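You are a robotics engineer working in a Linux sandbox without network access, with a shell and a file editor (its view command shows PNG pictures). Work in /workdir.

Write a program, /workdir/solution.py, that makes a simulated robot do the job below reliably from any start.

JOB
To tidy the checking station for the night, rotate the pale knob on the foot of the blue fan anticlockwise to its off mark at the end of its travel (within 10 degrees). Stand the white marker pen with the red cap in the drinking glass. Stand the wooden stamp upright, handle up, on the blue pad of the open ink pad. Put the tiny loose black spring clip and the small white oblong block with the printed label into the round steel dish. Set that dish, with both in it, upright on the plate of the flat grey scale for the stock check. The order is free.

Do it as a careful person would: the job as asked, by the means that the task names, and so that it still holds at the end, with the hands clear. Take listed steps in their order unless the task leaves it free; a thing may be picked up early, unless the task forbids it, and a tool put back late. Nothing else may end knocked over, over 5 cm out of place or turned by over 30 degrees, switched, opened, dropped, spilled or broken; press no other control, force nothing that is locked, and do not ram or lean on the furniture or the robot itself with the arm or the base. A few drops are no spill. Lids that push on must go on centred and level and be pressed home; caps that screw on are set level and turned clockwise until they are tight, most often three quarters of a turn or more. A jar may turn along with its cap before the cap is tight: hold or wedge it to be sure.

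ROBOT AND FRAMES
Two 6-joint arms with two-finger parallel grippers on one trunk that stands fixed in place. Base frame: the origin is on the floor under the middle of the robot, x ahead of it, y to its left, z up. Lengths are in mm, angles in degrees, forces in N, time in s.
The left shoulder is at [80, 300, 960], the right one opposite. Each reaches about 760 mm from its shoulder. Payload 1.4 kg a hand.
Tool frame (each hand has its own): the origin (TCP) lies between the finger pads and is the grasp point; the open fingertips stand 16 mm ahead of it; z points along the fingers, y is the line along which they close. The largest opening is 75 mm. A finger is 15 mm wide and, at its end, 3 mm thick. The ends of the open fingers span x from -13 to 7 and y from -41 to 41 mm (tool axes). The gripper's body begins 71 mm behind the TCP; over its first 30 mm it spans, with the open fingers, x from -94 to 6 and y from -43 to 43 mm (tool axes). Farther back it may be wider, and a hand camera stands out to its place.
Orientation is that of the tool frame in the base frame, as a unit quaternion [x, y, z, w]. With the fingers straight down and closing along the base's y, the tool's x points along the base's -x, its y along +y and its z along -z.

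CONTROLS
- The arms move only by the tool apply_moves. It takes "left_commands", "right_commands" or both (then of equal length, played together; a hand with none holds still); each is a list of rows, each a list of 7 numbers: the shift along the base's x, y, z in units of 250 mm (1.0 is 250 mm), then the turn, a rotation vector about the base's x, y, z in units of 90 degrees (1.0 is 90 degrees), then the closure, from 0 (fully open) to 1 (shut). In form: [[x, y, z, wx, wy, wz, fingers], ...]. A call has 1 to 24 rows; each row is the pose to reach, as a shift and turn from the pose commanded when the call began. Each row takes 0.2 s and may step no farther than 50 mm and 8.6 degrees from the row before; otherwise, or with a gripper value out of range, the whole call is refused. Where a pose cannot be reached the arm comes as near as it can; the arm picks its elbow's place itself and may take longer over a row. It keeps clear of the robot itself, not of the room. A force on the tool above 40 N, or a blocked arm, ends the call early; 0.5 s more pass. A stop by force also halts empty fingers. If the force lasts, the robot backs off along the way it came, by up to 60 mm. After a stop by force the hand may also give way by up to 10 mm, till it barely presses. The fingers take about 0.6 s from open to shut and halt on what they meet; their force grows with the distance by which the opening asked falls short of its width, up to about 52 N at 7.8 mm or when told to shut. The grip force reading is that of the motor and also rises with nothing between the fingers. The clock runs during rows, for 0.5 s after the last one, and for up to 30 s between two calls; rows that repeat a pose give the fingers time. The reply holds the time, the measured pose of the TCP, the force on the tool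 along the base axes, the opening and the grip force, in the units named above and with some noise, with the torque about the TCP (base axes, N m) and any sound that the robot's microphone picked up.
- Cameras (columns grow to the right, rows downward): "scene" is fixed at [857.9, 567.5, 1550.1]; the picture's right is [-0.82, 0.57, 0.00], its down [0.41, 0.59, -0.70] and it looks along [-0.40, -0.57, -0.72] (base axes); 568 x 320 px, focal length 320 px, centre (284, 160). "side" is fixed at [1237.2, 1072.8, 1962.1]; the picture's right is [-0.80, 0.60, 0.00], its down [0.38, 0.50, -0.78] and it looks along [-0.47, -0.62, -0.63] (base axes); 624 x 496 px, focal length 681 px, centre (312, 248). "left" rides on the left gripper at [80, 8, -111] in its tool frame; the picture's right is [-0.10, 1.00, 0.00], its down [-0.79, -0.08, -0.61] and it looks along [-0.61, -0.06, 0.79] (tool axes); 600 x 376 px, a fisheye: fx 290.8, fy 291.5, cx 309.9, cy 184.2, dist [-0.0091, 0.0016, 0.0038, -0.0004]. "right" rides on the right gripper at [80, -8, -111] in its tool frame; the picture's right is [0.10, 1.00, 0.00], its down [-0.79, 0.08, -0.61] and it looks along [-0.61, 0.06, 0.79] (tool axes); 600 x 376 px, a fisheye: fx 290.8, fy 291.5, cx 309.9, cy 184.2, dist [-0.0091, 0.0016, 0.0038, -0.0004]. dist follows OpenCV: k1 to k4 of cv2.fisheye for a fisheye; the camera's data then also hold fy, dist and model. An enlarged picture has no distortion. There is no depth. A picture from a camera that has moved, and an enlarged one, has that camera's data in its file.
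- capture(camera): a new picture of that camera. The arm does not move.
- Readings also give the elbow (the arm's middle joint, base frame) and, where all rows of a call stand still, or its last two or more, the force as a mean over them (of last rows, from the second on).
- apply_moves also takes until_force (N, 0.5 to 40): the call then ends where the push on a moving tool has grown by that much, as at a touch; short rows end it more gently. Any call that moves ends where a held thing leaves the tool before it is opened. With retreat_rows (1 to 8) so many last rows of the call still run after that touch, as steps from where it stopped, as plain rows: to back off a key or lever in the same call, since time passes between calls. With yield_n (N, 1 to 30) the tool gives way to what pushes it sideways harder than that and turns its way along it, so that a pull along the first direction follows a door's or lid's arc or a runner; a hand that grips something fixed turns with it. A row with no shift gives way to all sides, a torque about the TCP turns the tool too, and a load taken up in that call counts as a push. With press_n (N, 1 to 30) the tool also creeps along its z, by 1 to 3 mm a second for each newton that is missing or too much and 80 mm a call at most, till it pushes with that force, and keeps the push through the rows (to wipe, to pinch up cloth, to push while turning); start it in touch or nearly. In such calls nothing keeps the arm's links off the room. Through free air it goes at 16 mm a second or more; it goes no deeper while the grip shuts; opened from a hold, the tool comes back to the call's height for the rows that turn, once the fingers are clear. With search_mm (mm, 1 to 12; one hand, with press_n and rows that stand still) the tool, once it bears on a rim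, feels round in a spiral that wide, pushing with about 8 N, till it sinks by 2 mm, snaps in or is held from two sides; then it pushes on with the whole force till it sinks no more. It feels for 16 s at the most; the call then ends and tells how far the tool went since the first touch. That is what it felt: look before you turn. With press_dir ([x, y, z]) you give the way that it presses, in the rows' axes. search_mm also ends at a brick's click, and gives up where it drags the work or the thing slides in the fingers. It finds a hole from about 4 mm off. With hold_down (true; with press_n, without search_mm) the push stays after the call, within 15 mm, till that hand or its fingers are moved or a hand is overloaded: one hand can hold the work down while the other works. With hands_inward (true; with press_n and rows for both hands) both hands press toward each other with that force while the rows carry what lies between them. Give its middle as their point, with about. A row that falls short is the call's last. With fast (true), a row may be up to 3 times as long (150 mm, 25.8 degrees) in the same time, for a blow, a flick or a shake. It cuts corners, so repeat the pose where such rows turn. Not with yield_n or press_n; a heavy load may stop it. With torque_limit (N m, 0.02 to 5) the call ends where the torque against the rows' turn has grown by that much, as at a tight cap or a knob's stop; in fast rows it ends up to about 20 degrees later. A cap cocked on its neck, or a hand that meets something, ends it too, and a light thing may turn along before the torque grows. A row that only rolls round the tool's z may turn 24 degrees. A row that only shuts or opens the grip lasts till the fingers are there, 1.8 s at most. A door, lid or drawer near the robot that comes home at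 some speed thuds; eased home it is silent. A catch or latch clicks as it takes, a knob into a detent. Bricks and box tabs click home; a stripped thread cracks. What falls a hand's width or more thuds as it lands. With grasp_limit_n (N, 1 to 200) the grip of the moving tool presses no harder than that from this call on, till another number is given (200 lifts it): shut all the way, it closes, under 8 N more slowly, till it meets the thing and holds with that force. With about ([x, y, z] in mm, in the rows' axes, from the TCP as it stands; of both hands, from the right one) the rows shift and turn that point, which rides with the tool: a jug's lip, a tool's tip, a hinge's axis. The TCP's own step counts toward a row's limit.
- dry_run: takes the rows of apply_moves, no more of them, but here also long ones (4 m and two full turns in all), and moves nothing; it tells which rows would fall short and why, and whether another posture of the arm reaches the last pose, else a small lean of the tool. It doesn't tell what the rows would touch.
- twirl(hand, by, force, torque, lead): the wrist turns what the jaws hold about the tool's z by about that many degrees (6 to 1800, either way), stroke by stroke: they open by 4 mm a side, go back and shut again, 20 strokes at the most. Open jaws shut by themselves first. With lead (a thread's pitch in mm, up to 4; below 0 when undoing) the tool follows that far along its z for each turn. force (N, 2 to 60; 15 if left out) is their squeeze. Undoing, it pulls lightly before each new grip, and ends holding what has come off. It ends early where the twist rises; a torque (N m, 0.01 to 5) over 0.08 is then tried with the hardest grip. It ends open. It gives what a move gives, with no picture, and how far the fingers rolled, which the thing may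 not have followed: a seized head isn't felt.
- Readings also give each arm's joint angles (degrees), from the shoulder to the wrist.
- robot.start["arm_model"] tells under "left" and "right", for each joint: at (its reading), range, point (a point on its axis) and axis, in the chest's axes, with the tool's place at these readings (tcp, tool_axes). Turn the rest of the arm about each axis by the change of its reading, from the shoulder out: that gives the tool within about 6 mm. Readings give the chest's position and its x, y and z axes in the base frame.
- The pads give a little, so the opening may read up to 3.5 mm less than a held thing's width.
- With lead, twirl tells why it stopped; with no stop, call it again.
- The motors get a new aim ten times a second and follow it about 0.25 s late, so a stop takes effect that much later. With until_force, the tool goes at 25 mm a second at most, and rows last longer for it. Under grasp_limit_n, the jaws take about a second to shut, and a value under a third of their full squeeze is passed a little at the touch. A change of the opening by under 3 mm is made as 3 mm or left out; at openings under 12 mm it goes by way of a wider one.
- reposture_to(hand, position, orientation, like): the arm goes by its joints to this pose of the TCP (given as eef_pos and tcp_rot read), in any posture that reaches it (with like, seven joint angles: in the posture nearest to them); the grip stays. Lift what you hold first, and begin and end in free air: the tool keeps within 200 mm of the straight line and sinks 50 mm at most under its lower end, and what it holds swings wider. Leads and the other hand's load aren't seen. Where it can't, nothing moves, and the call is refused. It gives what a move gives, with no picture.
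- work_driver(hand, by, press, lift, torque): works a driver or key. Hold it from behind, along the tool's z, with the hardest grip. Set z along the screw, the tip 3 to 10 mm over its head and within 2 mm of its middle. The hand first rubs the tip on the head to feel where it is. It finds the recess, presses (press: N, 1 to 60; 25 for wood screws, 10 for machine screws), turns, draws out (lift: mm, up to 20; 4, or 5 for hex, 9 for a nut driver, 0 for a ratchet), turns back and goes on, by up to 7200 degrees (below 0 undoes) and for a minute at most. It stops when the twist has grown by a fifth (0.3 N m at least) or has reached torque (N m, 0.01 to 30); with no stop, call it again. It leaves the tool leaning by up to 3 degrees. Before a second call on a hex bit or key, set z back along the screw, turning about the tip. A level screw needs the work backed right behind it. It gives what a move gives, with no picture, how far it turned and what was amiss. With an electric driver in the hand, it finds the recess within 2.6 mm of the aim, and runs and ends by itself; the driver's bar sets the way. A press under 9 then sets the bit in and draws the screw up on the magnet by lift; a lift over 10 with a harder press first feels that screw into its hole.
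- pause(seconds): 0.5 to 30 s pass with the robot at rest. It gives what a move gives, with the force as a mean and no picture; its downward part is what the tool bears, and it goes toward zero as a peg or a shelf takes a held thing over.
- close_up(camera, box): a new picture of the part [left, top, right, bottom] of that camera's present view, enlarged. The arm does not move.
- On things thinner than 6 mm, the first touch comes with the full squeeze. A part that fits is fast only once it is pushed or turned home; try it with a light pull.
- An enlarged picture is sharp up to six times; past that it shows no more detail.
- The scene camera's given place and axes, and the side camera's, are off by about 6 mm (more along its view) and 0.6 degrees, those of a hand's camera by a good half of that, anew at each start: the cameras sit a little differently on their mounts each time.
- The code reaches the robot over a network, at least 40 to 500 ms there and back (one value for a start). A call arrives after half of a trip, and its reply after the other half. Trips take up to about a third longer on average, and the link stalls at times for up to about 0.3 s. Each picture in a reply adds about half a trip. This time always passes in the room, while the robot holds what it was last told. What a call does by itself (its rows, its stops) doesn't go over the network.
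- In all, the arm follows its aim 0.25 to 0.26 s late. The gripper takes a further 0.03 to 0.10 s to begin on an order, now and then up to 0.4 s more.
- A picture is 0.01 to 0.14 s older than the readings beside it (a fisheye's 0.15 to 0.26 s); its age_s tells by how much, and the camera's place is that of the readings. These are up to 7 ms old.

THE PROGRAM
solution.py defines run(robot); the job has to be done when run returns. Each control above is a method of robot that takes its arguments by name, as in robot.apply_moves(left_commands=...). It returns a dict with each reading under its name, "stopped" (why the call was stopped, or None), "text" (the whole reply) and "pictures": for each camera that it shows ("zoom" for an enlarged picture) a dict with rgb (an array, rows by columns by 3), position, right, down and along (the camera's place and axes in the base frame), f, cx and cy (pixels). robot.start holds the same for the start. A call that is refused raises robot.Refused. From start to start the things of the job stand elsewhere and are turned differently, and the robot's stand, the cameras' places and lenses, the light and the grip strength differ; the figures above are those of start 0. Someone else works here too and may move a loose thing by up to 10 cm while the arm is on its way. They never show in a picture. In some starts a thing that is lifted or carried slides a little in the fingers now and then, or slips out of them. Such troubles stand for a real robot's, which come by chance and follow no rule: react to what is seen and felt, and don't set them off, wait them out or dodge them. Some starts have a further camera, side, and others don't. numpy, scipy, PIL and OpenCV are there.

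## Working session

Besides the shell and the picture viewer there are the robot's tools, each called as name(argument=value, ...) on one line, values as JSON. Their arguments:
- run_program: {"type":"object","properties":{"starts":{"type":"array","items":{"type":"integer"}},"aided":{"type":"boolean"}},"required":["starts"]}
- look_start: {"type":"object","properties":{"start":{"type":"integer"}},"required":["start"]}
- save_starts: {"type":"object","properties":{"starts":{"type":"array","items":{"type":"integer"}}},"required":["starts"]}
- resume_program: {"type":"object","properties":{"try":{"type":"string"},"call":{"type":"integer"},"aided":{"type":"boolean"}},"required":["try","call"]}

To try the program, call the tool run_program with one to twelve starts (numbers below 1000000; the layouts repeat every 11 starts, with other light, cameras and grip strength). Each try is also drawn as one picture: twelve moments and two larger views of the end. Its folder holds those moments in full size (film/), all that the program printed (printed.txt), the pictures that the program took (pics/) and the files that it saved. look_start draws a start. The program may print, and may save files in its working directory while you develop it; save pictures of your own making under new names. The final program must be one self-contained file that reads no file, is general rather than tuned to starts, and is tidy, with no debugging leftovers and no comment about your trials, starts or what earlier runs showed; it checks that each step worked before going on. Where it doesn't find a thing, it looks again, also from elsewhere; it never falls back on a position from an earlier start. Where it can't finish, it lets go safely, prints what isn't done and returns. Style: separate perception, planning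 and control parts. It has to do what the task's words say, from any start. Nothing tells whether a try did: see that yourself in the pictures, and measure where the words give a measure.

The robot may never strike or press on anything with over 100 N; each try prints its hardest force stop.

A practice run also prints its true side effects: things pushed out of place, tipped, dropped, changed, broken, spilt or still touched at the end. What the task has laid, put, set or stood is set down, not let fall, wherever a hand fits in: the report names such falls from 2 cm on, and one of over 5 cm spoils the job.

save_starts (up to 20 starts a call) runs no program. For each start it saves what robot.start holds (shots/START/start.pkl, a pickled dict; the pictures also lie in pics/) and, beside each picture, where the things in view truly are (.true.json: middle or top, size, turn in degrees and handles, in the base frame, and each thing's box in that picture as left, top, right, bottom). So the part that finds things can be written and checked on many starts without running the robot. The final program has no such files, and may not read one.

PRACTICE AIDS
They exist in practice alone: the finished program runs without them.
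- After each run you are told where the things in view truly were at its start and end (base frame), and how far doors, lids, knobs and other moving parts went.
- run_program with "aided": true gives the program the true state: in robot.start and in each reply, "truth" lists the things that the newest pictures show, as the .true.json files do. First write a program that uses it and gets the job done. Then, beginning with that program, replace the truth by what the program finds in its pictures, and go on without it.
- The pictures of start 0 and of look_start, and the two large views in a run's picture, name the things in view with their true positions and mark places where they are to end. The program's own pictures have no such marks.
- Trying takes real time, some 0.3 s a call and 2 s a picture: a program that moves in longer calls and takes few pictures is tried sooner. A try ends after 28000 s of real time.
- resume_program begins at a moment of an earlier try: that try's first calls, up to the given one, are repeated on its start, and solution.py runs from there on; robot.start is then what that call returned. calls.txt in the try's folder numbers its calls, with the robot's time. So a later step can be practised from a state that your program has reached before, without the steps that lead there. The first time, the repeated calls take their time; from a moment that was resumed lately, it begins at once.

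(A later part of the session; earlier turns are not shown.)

run_program(starts=[115,120,121,122,123,124,125,126,127,128,129], aided=true)

```text
start 115: the program ran to its end; ended at 771 s after 348 calls; force stops 0; side effects: none; picture: runs/019_start115/film.png
truly, at the start (base frame, mm): desk fan speed dial middle [743.0, -127.0, 807.0], turned to 80.0 degrees (shut 0.0, open 120.0); marker pen middle [426.0, 263.0, 769.0], turned -143.0 degrees; tumbler middle [672.0, 127.0, 806.0], turned 114.0 degrees; rubber stamp middle [439.0, 363.0, 799.0], turned -65.0 degrees; ink pad top [443.0, 116.0, 774.0], turned -76.0 degrees; spare clip middle [652.0, 0.0, 767.0], turned -90.0 degrees; steel parts dish middle [470.0, -282.0, 781.0], turned 75.0 degrees; LED driver middle [600.0, -230.0, 771.0], turned -90.0 degrees; check scale pan top [503.0, -50.0, 778.0], turned -90.0 degrees; ink pad middle [478.0, 125.0, 768.0], turned -76.0 degrees; check scale tare button middle [399.0, -105.0, 779.0], slid to -0.0 (shut 0.0, open 2.0); check scale middle [485.0, -50.0, 769.0], turned -90.0 degrees; spring clip middle [683.0, 473.0, 783.0], turned to -0.0 degrees (shut 0.0, open 145.0); downlight housing middle [665.0, 550.0, 780.0], turned -77.0 degrees; housing's polybag middle [682.0, 538.0, 775.0]; desk fan middle [783.0, -184.0, 959.0], turned -145.0 degrees
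truly, at the end (base frame, mm): desk fan speed dial middle [743.0, -127.0, 807.0], turned to 0.3 degrees (shut 0.0, open 120.0); marker pen middle [675.0, 126.0, 839.0], turned 24.0 degrees; tumbler middle [672.0, 127.0, 806.0], turned 114.0 degrees; crate stand middle [152.0, 1915.0, 305.0], turned -90.0 degrees; rubber stamp middle [442.0, 116.0, 813.0], turned -76.0 degrees; ink pad top [443.0, 116.0, 774.0], turned -76.0 degrees; spare clip middle [513.0, -38.0, 799.0], turned -72.0 degrees; steel parts dish middle [503.0, -52.0, 799.0], turned 98.0 degrees; LED driver middle [504.0, -72.0, 803.0], turned 137.0 degrees; check scale pan top [503.0, -50.0, 778.0], turned -90.0 degrees; check scale tare button middle [399.0, -105.0, 779.0], slid to -0.0 (shut 0.0, open 2.0); ink pad middle [478.0, 125.0, 768.0], turned -76.0 degrees
truly, parts that move: desk fan speed dial turns from 0 (shut) to 120 (open) degrees: 80 at the start, 0.3 to 80 on the way, 0.3 at the end; check scale tare button slides from 0 (shut) to 2 (open) mm: -0 at the start, -0 to -0 on the way, -0 at the end; spring clip turns from 0 (shut) to 145 (open) degrees: -0 at the start, -0 to -0 on the way, -0 at the end; desk fan vanes turns from 0 (shut) to 180 (open) degrees: 26444.5 at the start, 26444.5 to 447060 on the way, 447060 at the end; clear key slides from 0 (shut) to 7 (open) mm: -0 at the start, -0 to -0 on the way, -0 at the end; spring clip turns from 0 (shut) to 145 (open) degrees: -0 at the start, -0 to -0 on the way, -0 at the end; spring clip turns from 0 (shut) to 145 (open) degrees: -0 at the start, -0 to -0 on the way, -0 at the end; count key slides from 0 (shut) to 7 (open) mm: -0 at the start, -0 to -0 on the way, -0 at the end

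start 120: the program ran to its end; ended at 1085 s after 483 calls; force stops 0; side effects: none; picture: runs/019_start120/film.png
truly, at the start (base frame, mm): desk fan speed dial middle [693.0, -77.0, 807.0], turned to 80.0 degrees (shut 0.0, open 120.0); marker pen middle [329.0, 178.0, 769.0], turned -106.0 degrees; tumbler middle [647.0, 281.0, 806.0], turned 79.0 degrees; rubber stamp middle [553.0, 313.0, 799.0], turned -29.0 degrees; ink pad top [493.0, 160.0, 774.0], turned 82.0 degrees; spare clip middle [602.0, 50.0, 767.0], turned -90.0 degrees; steel parts dish middle [381.0, -210.0, 781.0], turned 50.0 degrees; LED driver middle [550.0, -180.0, 771.0], turned -90.0 degrees; check scale pan top [453.0, 0.0, 778.0], turned -90.0 degrees; ink pad middle [457.0, 165.0, 768.0], turned 82.0 degrees; check scale tare button middle [349.0, -55.0, 779.0], slid to -0.0 (shut 0.0, open 2.0); check scale middle [435.0, 0.0, 769.0], turned -90.0 degrees; spring clip middle [633.0, 523.0, 783.0], turned to -0.0 degrees (shut 0.0, open 145.0); desk fan middle [733.0, -134.0, 959.0], turned -145.0 degrees; count key middle [676.0, 55.0, 818.0], slid to -0.0 (shut 0.0, open 7.0); downlight housing middle [615.0, 600.0, 780.0], turned -77.0 degrees
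truly, at the end (base frame, mm): desk fan speed dial middle [693.0, -77.0, 807.0], turned to 0.7 degrees (shut 0.0, open 120.0); marker pen middle [655.0, 281.0, 840.0], turned 65.0 degrees; tumbler middle [647.0, 281.0, 806.0], turned 79.0 degrees; rubber stamp middle [490.0, 160.0, 813.0], turned -99.0 degrees; ink pad top [493.0, 160.0, 774.0], turned 82.0 degrees; spare clip middle [463.0, 42.0, 799.0], turned -54.0 degrees; steel parts dish middle [452.0, 1.0, 799.0], turned 70.0 degrees; LED driver middle [454.0, -19.0, 803.0], turned 141.0 degrees; check scale pan top [453.0, 0.0, 778.0], turned -90.0 degrees; ink pad middle [457.0, 165.0, 768.0], turned 82.0 degrees; check scale tare button middle [349.0, -55.0, 779.0], slid to -0.0 (shut 0.0, open 2.0)
truly, parts that move: desk fan speed dial turns from 0 (shut) to 120 (open) degrees: 80 at the start, -0 to 80 on the way, 0.7 at the end; check scale tare button slides from 0 (shut) to 2 (open) mm: -0 at the start, -0 to -0 on the way, -0 at the end; spring clip turns from 0 (shut) to 145 (open) degrees: -0 at the start, -0 to -0 on the way, -0 at the end; count key slides from 0 (shut) to 7 (open) mm: -0 at the start, -0 to -0 on the way, -0 at the end; desk fan vanes turns from 0 (shut) to 180 (open) degrees: 25989.5 at the start, 25989.5 to 601337 on the way, 601337 at the end; clear key slides from 0 (shut) to 7 (open) mm: -0 at the start, -0 to -0 on the way, -0 at the end; spring clip turns from 0 (shut) to 145 (open) degrees: -0 at the start, -0 to -0 on the way, -0 at the end; spring clip turns from 0 (shut) to 145 (open) degrees: -0 at the start, -0 to -0 on the way, -0 at the end
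297s clip: the clip is no longer where it was
335s clip: the clip is not where it was

start 121: the program ran to its end; ended at 979 s after 460 calls; force stops 0; side effects: none; picture: runs/019_start121/film.png
truly, at the start (base frame, mm): desk fan speed dial middle [743.0, -77.0, 807.0], turned to 80.0 degrees (shut 0.0, open 120.0); marker pen middle [411.0, 337.0, 769.0], turned -64.0 degrees; tumbler middle [580.0, 290.0, 806.0], turned -95.0 degrees; rubber stamp middle [568.0, 406.0, 799.0], turned -4.0 degrees; ink pad top [464.0, 180.0, 774.0], turned -90.0 degrees; spare clip middle [652.0, 50.0, 767.0], turned -90.0 degrees; steel parts dish middle [439.0, -225.0, 781.0], turned -134.0 degrees; LED driver middle [600.0, -180.0, 771.0], turned -90.0 degrees; check scale pan top [503.0, 0.0, 778.0], turned -90.0 degrees; ink pad middle [500.0, 180.0, 768.0], turned -90.0 degrees; check scale tare button middle [399.0, -55.0, 779.0], slid to -0.0 (shut 0.0, open 2.0); check scale middle [485.0, 0.0, 769.0], turned -90.0 degrees; spring clip middle [683.0, 523.0, 783.0], turned to -0.0 degrees (shut 0.0, open 145.0); count key middle [726.0, 55.0, 818.0], slid to -0.0 (shut 0.0, open 7.0); downlight housing middle [665.0, 600.0, 780.0], turned -77.0 degrees; desk fan middle [783.0, -134.0, 959.0], turned -145.0 degrees
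truly, at the end (base frame, mm): desk fan speed dial middle [743.0, -77.0, 807.0], turned to 0.7 degrees (shut 0.0, open 120.0); marker pen middle [583.0, 292.0, 840.0], turned -47.0 degrees; tumbler middle [580.0, 290.0, 806.0], turned -95.0 degrees; rubber stamp middle [465.0, 181.0, 813.0], turned -95.0 degrees; ink pad top [464.0, 180.0, 774.0], turned -90.0 degrees; spare clip middle [482.0, -35.0, 799.0], turned 18.0 degrees; steel parts dish middle [502.0, -1.0, 799.0], turned -117.0 degrees; LED driver middle [492.0, 17.0, 803.0], turned -175.0 degrees; check scale pan top [503.0, 0.0, 778.0], turned -90.0 degrees; ink pad middle [500.0, 180.0, 768.0], turned -90.0 degrees
truly, parts that move: desk fan speed dial turns from 0 (shut) to 120 (open) degrees: 80 at the start, 0 to 80 on the way, 0.7 at the end; check scale tare button slides from 0 (shut) to 2 (open) mm: -0 at the start, -0 to -0 on the way, -0 at the end; spring clip turns from 0 (shut) to 145 (open) degrees: -0 at the start, -0 to -0 on the way, -0 at the end; count key slides from 0 (shut) to 7 (open) mm: -0 at the start, -0 to -0 on the way, -0 at the end; desk fan vanes turns from 0 (shut) to 180 (open) degrees: 26621.4 at the start, 26621.4 to 376652 on the way, 376652 at the end; spring clip turns from 0 (shut) to 145 (open) degrees: -0 at the start, -0 to -0 on the way, -0 at the end; spring clip turns from 0 (shut) to 145 (open) degrees: -0 at the start, -0 to -0 on the way, -0 at the end; clear key slides from 0 (shut) to 7 (open) mm: -0 at the start, -0 to -0 on the way, -0 at the end
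673s clip: the clip is not where it was
731s clip: the clip is nowhere to be seen
811s clip: the clip is nowhere to be seen
928s clip: the clip is not where it was
Not done: put the clip in the dish (the clip is not where it was).

start 122: the program ran to its end; ended at 676 s after 357 calls; force stops 0; side effects: none; picture: runs/019_start122/film.png
truly, at the start (base frame, mm): desk fan speed dial middle [743.0, -127.0, 807.0], turned to 80.0 degrees (shut 0.0, open 120.0); marker pen middle [410.0, 225.0, 769.0], turned -171.0 degrees; tumbler middle [702.0, 205.0, 806.0], turned -127.0 degrees; rubber stamp middle [528.0, 242.0, 799.0], turned -83.0 degrees; ink pad top [481.0, 113.0, 774.0], turned -88.0 degrees; spare clip middle [652.0, 0.0, 767.0], turned -90.0 degrees; steel parts dish middle [428.0, -282.0, 781.0], turned 170.0 degrees; LED driver middle [572.0, -198.0, 771.0], turned 103.0 degrees; check scale pan top [503.0, -50.0, 778.0], turned -90.0 degrees; check scale tare button middle [399.0, -105.0, 779.0], slid to -0.0 (shut 0.0, open 2.0); ink pad middle [517.0, 114.0, 768.0], turned -88.0 degrees; check scale middle [485.0, -50.0, 769.0], turned -90.0 degrees; spring clip middle [683.0, 473.0, 783.0], turned to -0.0 degrees (shut 0.0, open 145.0); downlight housing middle [665.0, 550.0, 780.0], turned -77.0 degrees; housing's polybag middle [682.0, 538.0, 775.0]; desk fan middle [783.0, -184.0, 959.0], turned -145.0 degrees
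truly, at the end (base frame, mm): desk fan speed dial middle [743.0, -127.0, 807.0], turned to 0.4 degrees (shut 0.0, open 120.0); marker pen middle [698.0, 204.0, 840.0], turned 62.0 degrees; tumbler middle [702.0, 205.0, 806.0], turned -127.0 degrees; rubber stamp middle [482.0, 115.0, 813.0], turned -89.0 degrees; ink pad top [481.0, 113.0, 774.0], turned -88.0 degrees; spare clip middle [516.0, -37.0, 799.0], turned -59.0 degrees; steel parts dish middle [502.0, -52.0, 799.0], turned -165.0 degrees; LED driver middle [506.0, -72.0, 803.0], turned -39.0 degrees; check scale pan top [503.0, -50.0, 778.0], turned -90.0 degrees; check scale tare button middle [399.0, -105.0, 779.0], slid to -0.0 (shut 0.0, open 2.0)
truly, parts that move: desk fan speed dial turns from 0 (shut) to 120 (open) degrees: 80 at the start, -0 to 80 on the way, 0.4 at the end; check scale tare button slides from 0 (shut) to 2 (open) mm: -0 at the start, -0 to -0 on the way, -0 at the end; spring clip turns from 0 (shut) to 145 (open) degrees: -0 at the start, -0 to -0 on the way, -0 at the end; desk fan vanes turns from 0 (shut) to 180 (open) degrees: 26040 at the start, 26040 to 373324 on the way, 373324 at the end; clear key slides from 0 (shut) to 7 (open) mm: -0 at the start, -0 to -0 on the way, -0 at the end; spring clip turns from 0 (shut) to 145 (open) degrees: -0 at the start, -0 to -0 on the way, -0 at the end; spring clip turns from 0 (shut) to 145 (open) degrees: -0 at the start, -0 to -0 on the way, -0 at the end; count key slides from 0 (shut) to 7 (open) mm: -0 at the start, -0 to -0 on the way, -0 at the end

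start 123: the program ran to its end; ended at 600 s after 345 calls; force stops 0; side effects: none; picture: runs/019_start123/film.png
truly, at the start (base frame, mm): desk fan speed dial middle [743.0, -177.0, 807.0], turned to 80.0 degrees (shut 0.0, open 120.0); marker pen middle [441.0, 243.0, 769.0], turned 105.0 degrees; tumbler middle [703.0, 211.0, 806.0], turned -75.0 degrees; rubber stamp middle [590.0, 257.0, 799.0], turned -87.0 degrees; ink pad top [476.0, 97.0, 774.0], turned -118.0 degrees; spare clip middle [652.0, -50.0, 767.0], turned -90.0 degrees; steel parts dish middle [430.0, -318.0, 781.0], turned -11.0 degrees; LED driver middle [563.0, -317.0, 771.0], turned 84.0 degrees; check scale pan top [503.0, -100.0, 778.0], turned -90.0 degrees; check scale tare button middle [399.0, -155.0, 779.0], slid to -0.0 (shut 0.0, open 2.0); check scale middle [485.0, -100.0, 769.0], turned -90.0 degrees; ink pad middle [508.0, 80.0, 768.0], turned -118.0 degrees; spring clip middle [683.0, 423.0, 783.0], turned to -0.0 degrees (shut 0.0, open 145.0); downlight housing middle [665.0, 500.0, 780.0], turned -77.0 degrees; housing's polybag middle [682.0, 488.0, 775.0]; spring clip middle [647.0, 577.0, 783.0], turned to -0.0 degrees (shut 0.0, open 145.0)
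truly, at the end (base frame, mm): desk fan speed dial middle [743.0, -177.0, 807.0], turned to 0.7 degrees (shut 0.0, open 120.0); marker pen middle [709.0, 208.0, 840.0], turned -16.0 degrees; tumbler middle [704.0, 211.0, 806.0], turned -75.0 degrees; crate stand middle [152.0, 1865.0, 305.0], turned -90.0 degrees; rubber stamp middle [477.0, 98.0, 813.0], turned -118.0 degrees; ink pad top [476.0, 97.0, 774.0], turned -118.0 degrees; spare clip middle [529.0, -133.0, 794.0], turned 27.0 degrees; steel parts dish middle [501.0, -100.0, 799.0], turned 20.0 degrees; LED driver middle [479.0, -98.0, 803.0], turned -114.0 degrees; check scale pan top [503.0, -100.0, 778.0], turned -90.0 degrees; check scale tare button middle [399.0, -155.0, 779.0], slid to -0.0 (shut 0.0, open 2.0)
truly, parts that move: desk fan speed dial turns from 0 (shut) to 120 (open) degrees: 80 at the start, -0 to 80 on the way, 0.7 at the end; check scale tare button slides from 0 (shut) to 2 (open) mm: -0 at the start, -0 to -0 on the way, -0 at the end; spring clip turns from 0 (shut) to 145 (open) degrees: -0 at the start, -0 to -0 on the way, -0 at the end; spring clip turns from 0 (shut) to 145 (open) degrees: -0 at the start, -0 to -0 on the way, -0 at the end; desk fan vanes turns from 0 (shut) to 180 (open) degrees: 25585 at the start, 25585 to 349736 on the way, 349736 at the end; clear key slides from 0 (shut) to 7 (open) mm: -0 at the start, -0 to -0 on the way, -0 at the end; count key slides from 0 (shut) to 7 (open) mm: -0 at the start, -0 to -0 on the way, -0 at the end; spring clip turns from 0 (shut) to 145 (open) degrees: -0 at the start, -0 to -0 on the way, -0 at the end

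start 124: the program ran to its end; ended at 759 s after 342 calls; force stops 0; side effects: none; picture: runs/019_start124/film.png
truly, at the start (base frame, mm): desk fan speed dial middle [693.0, -127.0, 807.0], turned to 80.0 degrees (shut 0.0, open 120.0); marker pen middle [326.0, 126.0, 769.0], turned -87.0 degrees; tumbler middle [596.0, 286.0, 806.0], turned -65.0 degrees; rubber stamp middle [473.0, 303.0, 799.0], turned -21.0 degrees; ink pad top [424.0, 136.0, 774.0], turned -72.0 degrees; spare clip middle [602.0, 0.0, 767.0], turned -90.0 degrees; steel parts dish middle [423.0, -282.0, 781.0], turned -89.0 degrees; LED driver middle [550.0, -230.0, 771.0], turned -90.0 degrees; check scale pan top [453.0, -50.0, 778.0], turned -90.0 degrees; ink pad middle [459.0, 147.0, 768.0], turned -72.0 degrees; check scale tare button middle [349.0, -105.0, 779.0], slid to -0.0 (shut 0.0, open 2.0); check scale middle [435.0, -50.0, 769.0], turned -90.0 degrees; downlight housing middle [615.0, 550.0, 780.0], turned -77.0 degrees; housing's polybag middle [632.0, 538.0, 775.0]; desk fan middle [733.0, -184.0, 959.0], turned -145.0 degrees; desk fan vanes middle [709.0, -150.0, 1025.0], turned to 18834.9 degrees (shut 0.0, open 180.0)
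truly, at the end (base frame, mm): desk fan speed dial middle [693.0, -127.0, 807.0], turned to 0.7 degrees (shut 0.0, open 120.0); marker pen middle [618.0, 289.0, 838.0], turned 14.0 degrees; tumbler middle [596.0, 286.0, 806.0], turned -65.0 degrees; rubber stamp middle [421.0, 135.0, 813.0], turned -72.0 degrees; ink pad top [424.0, 136.0, 774.0], turned -72.0 degrees; spare clip middle [433.0, -60.0, 799.0], turned -70.0 degrees; steel parts dish middle [449.0, -49.0, 799.0], turned -66.0 degrees; LED driver middle [468.0, -35.0, 803.0], turned 141.0 degrees; check scale pan top [453.0, -50.0, 778.0], turned -90.0 degrees; check scale tare button middle [349.0, -105.0, 779.0], slid to -0.0 (shut 0.0, open 2.0); ink pad middle [459.0, 147.0, 768.0], turned -72.0 degrees
truly, parts that move: desk fan speed dial turns from 0 (shut) to 120 (open) degrees: 80 at the start, -0 to 80 on the way, 0.7 at the end; check scale tare button slides from 0 (shut) to 2 (open) mm: -0 at the start, -0 to -0 on the way, -0 at the end; desk fan vanes turns from 0 (shut) to 180 (open) degrees: 18834.9 at the start, 18834.9 to 390460 on the way, 390460 at the end; clear key slides from 0 (shut) to 7 (open) mm: -0 at the start, -0 to -0 on the way, -0 at the end; count key slides from 0 (shut) to 7 (open) mm: -0 at the start, -0 to -0 on the way, -0 at the end; spring clip turns from 0 (shut) to 145 (open) degrees: -0 at the start, -0 to -0 on the way, -0 at the end; spring clip turns from 0 (shut) to 145 (open) degrees: -0 at the start, -0 to -0 on the way, -0 at the end; spring clip turns from 0 (shut) to 145 (open) degrees: -0 at the start, -0 to -0 on the way, -0 at the end

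start 125: the program ran to its end; ended at 733 s after 343 calls; force stops 0; side effects: none; picture: runs/019_start125/film.png
truly, at the start (base frame, mm): desk fan speed dial middle [743.0, -127.0, 807.0], turned to 80.0 degrees (shut 0.0, open 120.0); marker pen middle [380.0, 170.0, 769.0], turned -90.0 degrees; tumbler middle [690.0, 154.0, 806.0], turned -74.0 degrees; rubber stamp middle [622.0, 328.0, 799.0], turned -152.0 degrees; ink pad top [521.0, 163.0, 774.0], turned -20.0 degrees; spare clip middle [652.0, 0.0, 767.0], turned -90.0 degrees; steel parts dish middle [475.0, -278.0, 781.0], turned -99.0 degrees; LED driver middle [600.0, -230.0, 771.0], turned -90.0 degrees; check scale pan top [503.0, -50.0, 778.0], turned -90.0 degrees; ink pad middle [533.0, 197.0, 768.0], turned -20.0 degrees; check scale tare button middle [399.0, -105.0, 779.0], slid to -0.0 (shut 0.0, open 2.0); check scale middle [485.0, -50.0, 769.0], turned -90.0 degrees; spring clip middle [683.0, 473.0, 783.0], turned to -0.0 degrees (shut 0.0, open 145.0); downlight housing middle [665.0, 550.0, 780.0], turned -77.0 degrees; housing's polybag middle [682.0, 538.0, 775.0]; desk fan middle [783.0, -184.0, 959.0], turned -145.0 degrees
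truly, at the end (base frame, mm): desk fan speed dial middle [743.0, -127.0, 807.0], turned to 0.7 degrees (shut 0.0, open 120.0); marker pen middle [694.0, 153.0, 840.0], turned 78.0 degrees; tumbler middle [690.0, 154.0, 806.0], turned -75.0 degrees; crate stand middle [152.0, 1915.0, 305.0], turned -90.0 degrees; rubber stamp middle [526.0, 163.0, 813.0], turned 158.0 degrees; ink pad top [521.0, 163.0, 774.0], turned -20.0 degrees; spare clip middle [487.0, -43.0, 799.0], turned -68.0 degrees; steel parts dish middle [503.0, -49.0, 799.0], turned -75.0 degrees; LED driver middle [522.0, -64.0, 811.0], turned 139.0 degrees; check scale pan top [503.0, -50.0, 778.0], turned -90.0 degrees; check scale tare button middle [399.0, -105.0, 779.0], slid to -0.0 (shut 0.0, open 2.0)
truly, parts that move: desk fan speed dial turns from 0 (shut) to 120 (open) degrees: 80 at the start, -0 to 80 on the way, 0.7 at the end; check scale tare button slides from 0 (shut) to 2 (open) mm: -0 at the start, -0 to -0 on the way, -0 at the end; spring clip turns from 0 (shut) to 145 (open) degrees: -0 at the start, -0 to -0 on the way, -0 at the end; desk fan vanes turns from 0 (shut) to 180 (open) degrees: 26368.6 at the start, 26368.6 to 417173 on the way, 417173 at the end; clear key slides from 0 (shut) to 7 (open) mm: -0 at the start, -0 to -0 on the way, -0 at the end; spring clip turns from 0 (shut) to 145 (open) degrees: -0 at the start, -0 to -0 on the way, -0 at the end; spring clip turns from 0 (shut) to 145 (open) degrees: -0 at the start, -0 to -0 on the way, -0 at the end; count key slides from 0 (shut) to 7 (open) mm: -0 at the start, -0 to -0 on the way, -0 at the end

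start 126: the program ran to its end; ended at 744 s after 396 calls; force stops 0; side effects: none; picture: runs/019_start126/film.png
truly, at the start (base frame, mm): desk fan speed dial middle [743.0, -127.0, 807.0], turned to 80.0 degrees (shut 0.0, open 120.0); marker pen middle [426.0, 263.0, 769.0], turned -143.0 degrees; tumbler middle [672.0, 127.0, 806.0], turned 114.0 degrees; rubber stamp middle [439.0, 363.0, 799.0], turned -65.0 degrees; ink pad top [443.0, 116.0, 774.0], turned -76.0 degrees; spare clip middle [652.0, 0.0, 767.0], turned -90.0 degrees; steel parts dish middle [470.0, -282.0, 781.0], turned 75.0 degrees; LED driver middle [600.0, -230.0, 771.0], turned -90.0 degrees; check scale pan top [503.0, -50.0, 778.0], turned -90.0 degrees; ink pad middle [478.0, 125.0, 768.0], turned -76.0 degrees; check scale tare button middle [399.0, -105.0, 779.0], slid to -0.0 (shut 0.0, open 2.0); check scale middle [485.0, -50.0, 769.0], turned -90.0 degrees; spring clip middle [683.0, 473.0, 783.0], turned to -0.0 degrees (shut 0.0, open 145.0); downlight housing middle [665.0, 550.0, 780.0], turned -77.0 degrees; housing's polybag middle [682.0, 538.0, 775.0]; desk fan middle [783.0, -184.0, 959.0], turned -145.0 degrees
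truly, at the end (base frame, mm): desk fan speed dial middle [743.0, -127.0, 807.0], turned to 0.7 degrees (shut 0.0, open 120.0); marker pen middle [679.0, 126.0, 840.0], turned -32.0 degrees; tumbler middle [672.0, 127.0, 806.0], turned 114.0 degrees; rubber stamp middle [440.0, 118.0, 813.0], turned -81.0 degrees; ink pad top [443.0, 116.0, 774.0], turned -76.0 degrees; spare clip middle [492.0, -34.0, 799.0], turned -63.0 degrees; steel parts dish middle [502.0, -51.0, 799.0], turned 103.0 degrees; LED driver middle [516.0, -63.0, 803.0], turned 175.0 degrees; check scale pan top [503.0, -50.0, 778.0], turned -90.0 degrees; ink pad middle [478.0, 125.0, 768.0], turned -76.0 degrees; check scale tare button middle [399.0, -105.0, 779.0], slid to -0.0 (shut 0.0, open 2.0)
truly, parts that move: desk fan speed dial turns from 0 (shut) to 120 (open) degrees: 80 at the start, -0 to 80 on the way, 0.7 at the end; check scale tare button slides from 0 (shut) to 2 (open) mm: -0 at the start, -0 to -0 on the way, -0 at the end; spring clip turns from 0 (shut) to 145 (open) degrees: -0 at the start, -0 to -0 on the way, -0 at the end; desk fan vanes turns from 0 (shut) to 180 (open) degrees: 25837.8 at the start, 25837.8 to 371408 on the way, 371408 at the end; clear key slides from 0 (shut) to 7 (open) mm: -0 at the start, -0 to -0 on the way, -0 at the end; spring clip turns from 0 (shut) to 145 (open) degrees: -0 at the start, -0 to -0 on the way, -0 at the end; spring clip turns from 0 (shut) to 145 (open) degrees: -0 at the start, -0 to -0 on the way, -0 at the end; count key slides from 0 (shut) to 7 (open) mm: -0 at the start, -0 to -0 on the way, -0 at the end

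start 127: the program ran to its end; ended at 634 s after 351 calls; force stops 0; side effects: none; picture: runs/019_start127/film.png
truly, at the start (base frame, mm): desk fan speed dial middle [693.0, -277.0, 807.0], turned to 80.0 degrees (shut 0.0, open 120.0); marker pen middle [330.0, 20.0, 769.0], turned -90.0 degrees; tumbler middle [620.0, 123.0, 806.0], turned 99.0 degrees; rubber stamp middle [328.0, 184.0, 799.0], turned -111.0 degrees; ink pad top [431.0, 54.0, 774.0], turned -89.0 degrees; spare clip middle [602.0, -150.0, 767.0], turned -90.0 degrees; steel parts dish middle [376.0, -414.0, 781.0], turned -113.0 degrees; LED driver middle [527.0, -369.0, 771.0], turned -94.0 degrees; check scale pan top [453.0, -200.0, 778.0], turned -90.0 degrees; check scale tare button middle [349.0, -255.0, 779.0], slid to -0.0 (shut 0.0, open 2.0); check scale middle [435.0, -200.0, 769.0], turned -90.0 degrees; spring clip middle [633.0, 323.0, 783.0], turned to -0.0 degrees (shut 0.0, open 145.0); downlight housing middle [615.0, 400.0, 780.0], turned -77.0 degrees; housing's polybag middle [632.0, 388.0, 775.0]; ink pad middle [467.0, 55.0, 768.0], turned -89.0 degrees; clear key middle [676.0, -179.0, 818.0], slid to -0.0 (shut 0.0, open 7.0)
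truly, at the end (base frame, mm): desk fan speed dial middle [693.0, -277.0, 807.0], turned to 0.7 degrees (shut 0.0, open 120.0); marker pen middle [617.0, 111.0, 832.0], turned -92.0 degrees; tumbler middle [620.0, 123.0, 806.0], turned 100.0 degrees; rubber stamp middle [429.0, 54.0, 813.0], turned -99.0 degrees; ink pad top [431.0, 54.0, 774.0], turned -89.0 degrees; spare clip middle [415.0, -190.0, 799.0], turned 24.0 degrees; steel parts dish middle [450.0, -202.0, 799.0], turned -75.0 degrees; LED driver middle [464.0, -216.0, 803.0], turned 81.0 degrees; check scale pan top [453.0, -200.0, 778.0], turned -90.0 degrees; check scale tare button middle [349.0, -255.0, 779.0], slid to -0.0 (shut 0.0, open 2.0); check scale middle [435.0, -200.0, 769.0], turned -90.0 degrees; downlight housing middle [615.0, 400.0, 780.0], turned -77.0 degrees
truly, parts that move: desk fan speed dial turns from 0 (shut) to 120 (open) degrees: 80 at the start, 0 to 80 on the way, 0.7 at the end; check scale tare button slides from 0 (shut) to 2 (open) mm: -0 at the start, -0 to -0 on the way, -0 at the end; spring clip turns from 0 (shut) to 145 (open) degrees: -0 at the start, -0 to -0 on the way, -0 at the end; clear key slides from 0 (shut) to 7 (open) mm: -0 at the start, -0 to -0 on the way, -0 at the end; count key slides from 0 (shut) to 7 (open) mm: -0 at the start, -0 to -0 on the way, -0 at the end; desk fan vanes turns from 0 (shut) to 180 (open) degrees: 26292.8 at the start, 26292.8 to 350643 on the way, 350643 at the end; spring clip turns from 0 (shut) to 145 (open) degrees: -0 at the start, -0 to -0 on the way, -0 at the end; spring clip turns from 0 (shut) to 145 (open) degrees: -0 at the start, -0 to -0 on the way, -0 at the end

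start 128: the program ran to its end; ended at 959 s after 478 calls; force stops 0; side effects: none; picture: runs/019_start128/film.png
truly, at the start (base frame, mm): desk fan speed dial middle [693.0, -77.0, 807.0], turned to 80.0 degrees (shut 0.0, open 120.0); marker pen middle [331.0, 203.0, 769.0], turned 90.0 degrees; tumbler middle [657.0, 307.0, 806.0], turned 109.0 degrees; rubber stamp middle [430.0, 383.0, 799.0], turned 63.0 degrees; ink pad top [482.0, 243.0, 774.0], turned 135.0 degrees; spare clip middle [602.0, 50.0, 767.0], turned -90.0 degrees; steel parts dish middle [426.0, -201.0, 781.0], turned -163.0 degrees; LED driver middle [550.0, -180.0, 771.0], turned -90.0 degrees; check scale pan top [453.0, 0.0, 778.0], turned -90.0 degrees; ink pad middle [456.0, 217.0, 768.0], turned 135.0 degrees; check scale tare button middle [349.0, -55.0, 779.0], slid to -0.0 (shut 0.0, open 2.0); check scale middle [435.0, 0.0, 769.0], turned -90.0 degrees; spring clip middle [633.0, 523.0, 783.0], turned to -0.0 degrees (shut 0.0, open 145.0); desk fan middle [733.0, -134.0, 959.0], turned -145.0 degrees; count key middle [676.0, 55.0, 818.0], slid to -0.0 (shut 0.0, open 7.0); downlight housing middle [615.0, 600.0, 780.0], turned -77.0 degrees
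truly, at the end (base frame, mm): desk fan speed dial middle [693.0, -77.0, 807.0], turned to 0.7 degrees (shut 0.0, open 120.0); marker pen middle [667.0, 305.0, 840.0], turned 90.0 degrees; tumbler middle [657.0, 307.0, 806.0], turned 109.0 degrees; crate stand middle [102.0, 1965.0, 305.0], turned -90.0 degrees; rubber stamp middle [483.0, 245.0, 813.0], turned -44.0 degrees; ink pad top [482.0, 243.0, 774.0], turned 135.0 degrees; spare clip middle [481.0, 24.0, 799.0], turned -76.0 degrees; steel parts dish middle [453.0, -2.0, 799.0], turned -146.0 degrees; LED driver middle [452.0, -21.0, 803.0], turned 119.0 degrees; check scale pan top [453.0, 0.0, 778.0], turned -90.0 degrees; ink pad middle [456.0, 217.0, 768.0], turned 135.0 degrees
truly, parts that move: desk fan speed dial turns from 0 (shut) to 120 (open) degrees: 80 at the start, 0 to 80 on the way, 0.7 at the end; check scale tare button slides from 0 (shut) to 2 (open) mm: -0 at the start, -0 to -0 on the way, -0 at the end; spring clip turns from 0 (shut) to 145 (open) degrees: -0 at the start, -0 to -0 on the way, -0 at the end; count key slides from 0 (shut) to 7 (open) mm: -0 at the start, -0 to -0 on the way, -0 at the end; desk fan vanes turns from 0 (shut) to 180 (open) degrees: 26671.9 at the start, 26671.9 to 558749 on the way, 558749 at the end; clear key slides from 0 (shut) to 7 (open) mm: -0 at the start, -0 to -0 on the way, -0 at the end; spring clip turns from 0 (shut) to 145 (open) degrees: -0 at the start, -0 to -0 on the way, -0 at the end; spring clip turns from 0 (shut) to 145 (open) degrees: -0 at the start, -0 to -0 on the way, -0 at the end
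289s knob: the knob stays 42 degrees from the mark

start 129: the program ran to its end; ended at 925 s after 471 calls; force stops 0; side effects: none; picture: runs/019_start129/film.png
truly, at the start (base frame, mm): desk fan speed dial middle [693.0, -127.0, 807.0], turned to 80.0 degrees (shut 0.0, open 120.0); marker pen middle [344.0, 185.0, 769.0], turned -89.0 degrees; tumbler middle [649.0, 173.0, 806.0], turned 131.0 degrees; rubber stamp middle [404.0, 238.0, 799.0], turned -71.0 degrees; ink pad top [512.0, 267.0, 774.0], turned -172.0 degrees; spare clip middle [602.0, 0.0, 767.0], turned -90.0 degrees; steel parts dish middle [416.0, -281.0, 781.0], turned -178.0 degrees; LED driver middle [550.0, -230.0, 771.0], turned -90.0 degrees; check scale pan top [453.0, -50.0, 778.0], turned -90.0 degrees; ink pad middle [517.0, 231.0, 768.0], turned -172.0 degrees; check scale tare button middle [349.0, -105.0, 779.0], slid to -0.0 (shut 0.0, open 2.0); check scale middle [435.0, -50.0, 769.0], turned -90.0 degrees; spring clip middle [633.0, 473.0, 783.0], turned to -0.0 degrees (shut 0.0, open 145.0); downlight housing middle [615.0, 550.0, 780.0], turned -77.0 degrees; housing's polybag middle [632.0, 538.0, 775.0]; desk fan middle [733.0, -184.0, 959.0], turned -145.0 degrees
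truly, at the end (base frame, mm): desk fan speed dial middle [693.0, -127.0, 807.0], turned to 0.7 degrees (shut 0.0, open 120.0); marker pen middle [655.0, 170.0, 840.0], turned 0.0 degrees; tumbler middle [649.0, 173.0, 806.0], turned 131.0 degrees; rubber stamp middle [511.0, 266.0, 813.0], turned 6.0 degrees; ink pad top [512.0, 267.0, 774.0], turned -173.0 degrees; spare clip middle [432.0, -52.0, 799.0], turned -67.0 degrees; steel parts dish middle [448.0, -51.0, 799.0], turned -151.0 degrees; LED driver middle [431.0, -50.0, 817.0], turned 141.0 degrees; check scale pan top [453.0, -50.0, 778.0], turned -90.0 degrees; check scale tare button middle [349.0, -105.0, 779.0], slid to -0.0 (shut 0.0, open 2.0); ink pad middle [517.0, 231.0, 768.0], turned -173.0 degrees
truly, parts that move: desk fan speed dial turns from 0 (shut) to 120 (open) degrees: 80 at the start, -0 to 80 on the way, 0.7 at the end; check scale tare button slides from 0 (shut) to 2 (open) mm: -0 at the start, -0 to -0 on the way, -0 at the end; spring clip turns from 0 (shut) to 145 (open) degrees: -0 at the start, -0 to -0 on the way, -0 at the end; desk fan vanes turns from 0 (shut) to 180 (open) degrees: 25964.2 at the start, 25964.2 to 469238 on the way, 469238 at the end; clear key slides from 0 (shut) to 7 (open) mm: -0 at the start, -0 to -0 on the way, -0 at the end; count key slides from 0 (shut) to 7 (open) mm: -0 at the start, -0 to -0 on the way, -0 at the end; spring clip turns from 0 (shut) to 145 (open) degrees: -0 at the start, -0 to -0 on the way, -0 at the end; spring clip turns from 0 (shut) to 145 (open) degrees: -0 at the start, -0 to -0 on the way, -0 at the end
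693s clip: the clip is not in its place
722s clip: the clip is not where it was
771s clip: the clip is nowhere to be seen
847s clip: the clip is nowhere to be seen
Not done: put the clip in the dish (the clip is nowhere to be seen).
```

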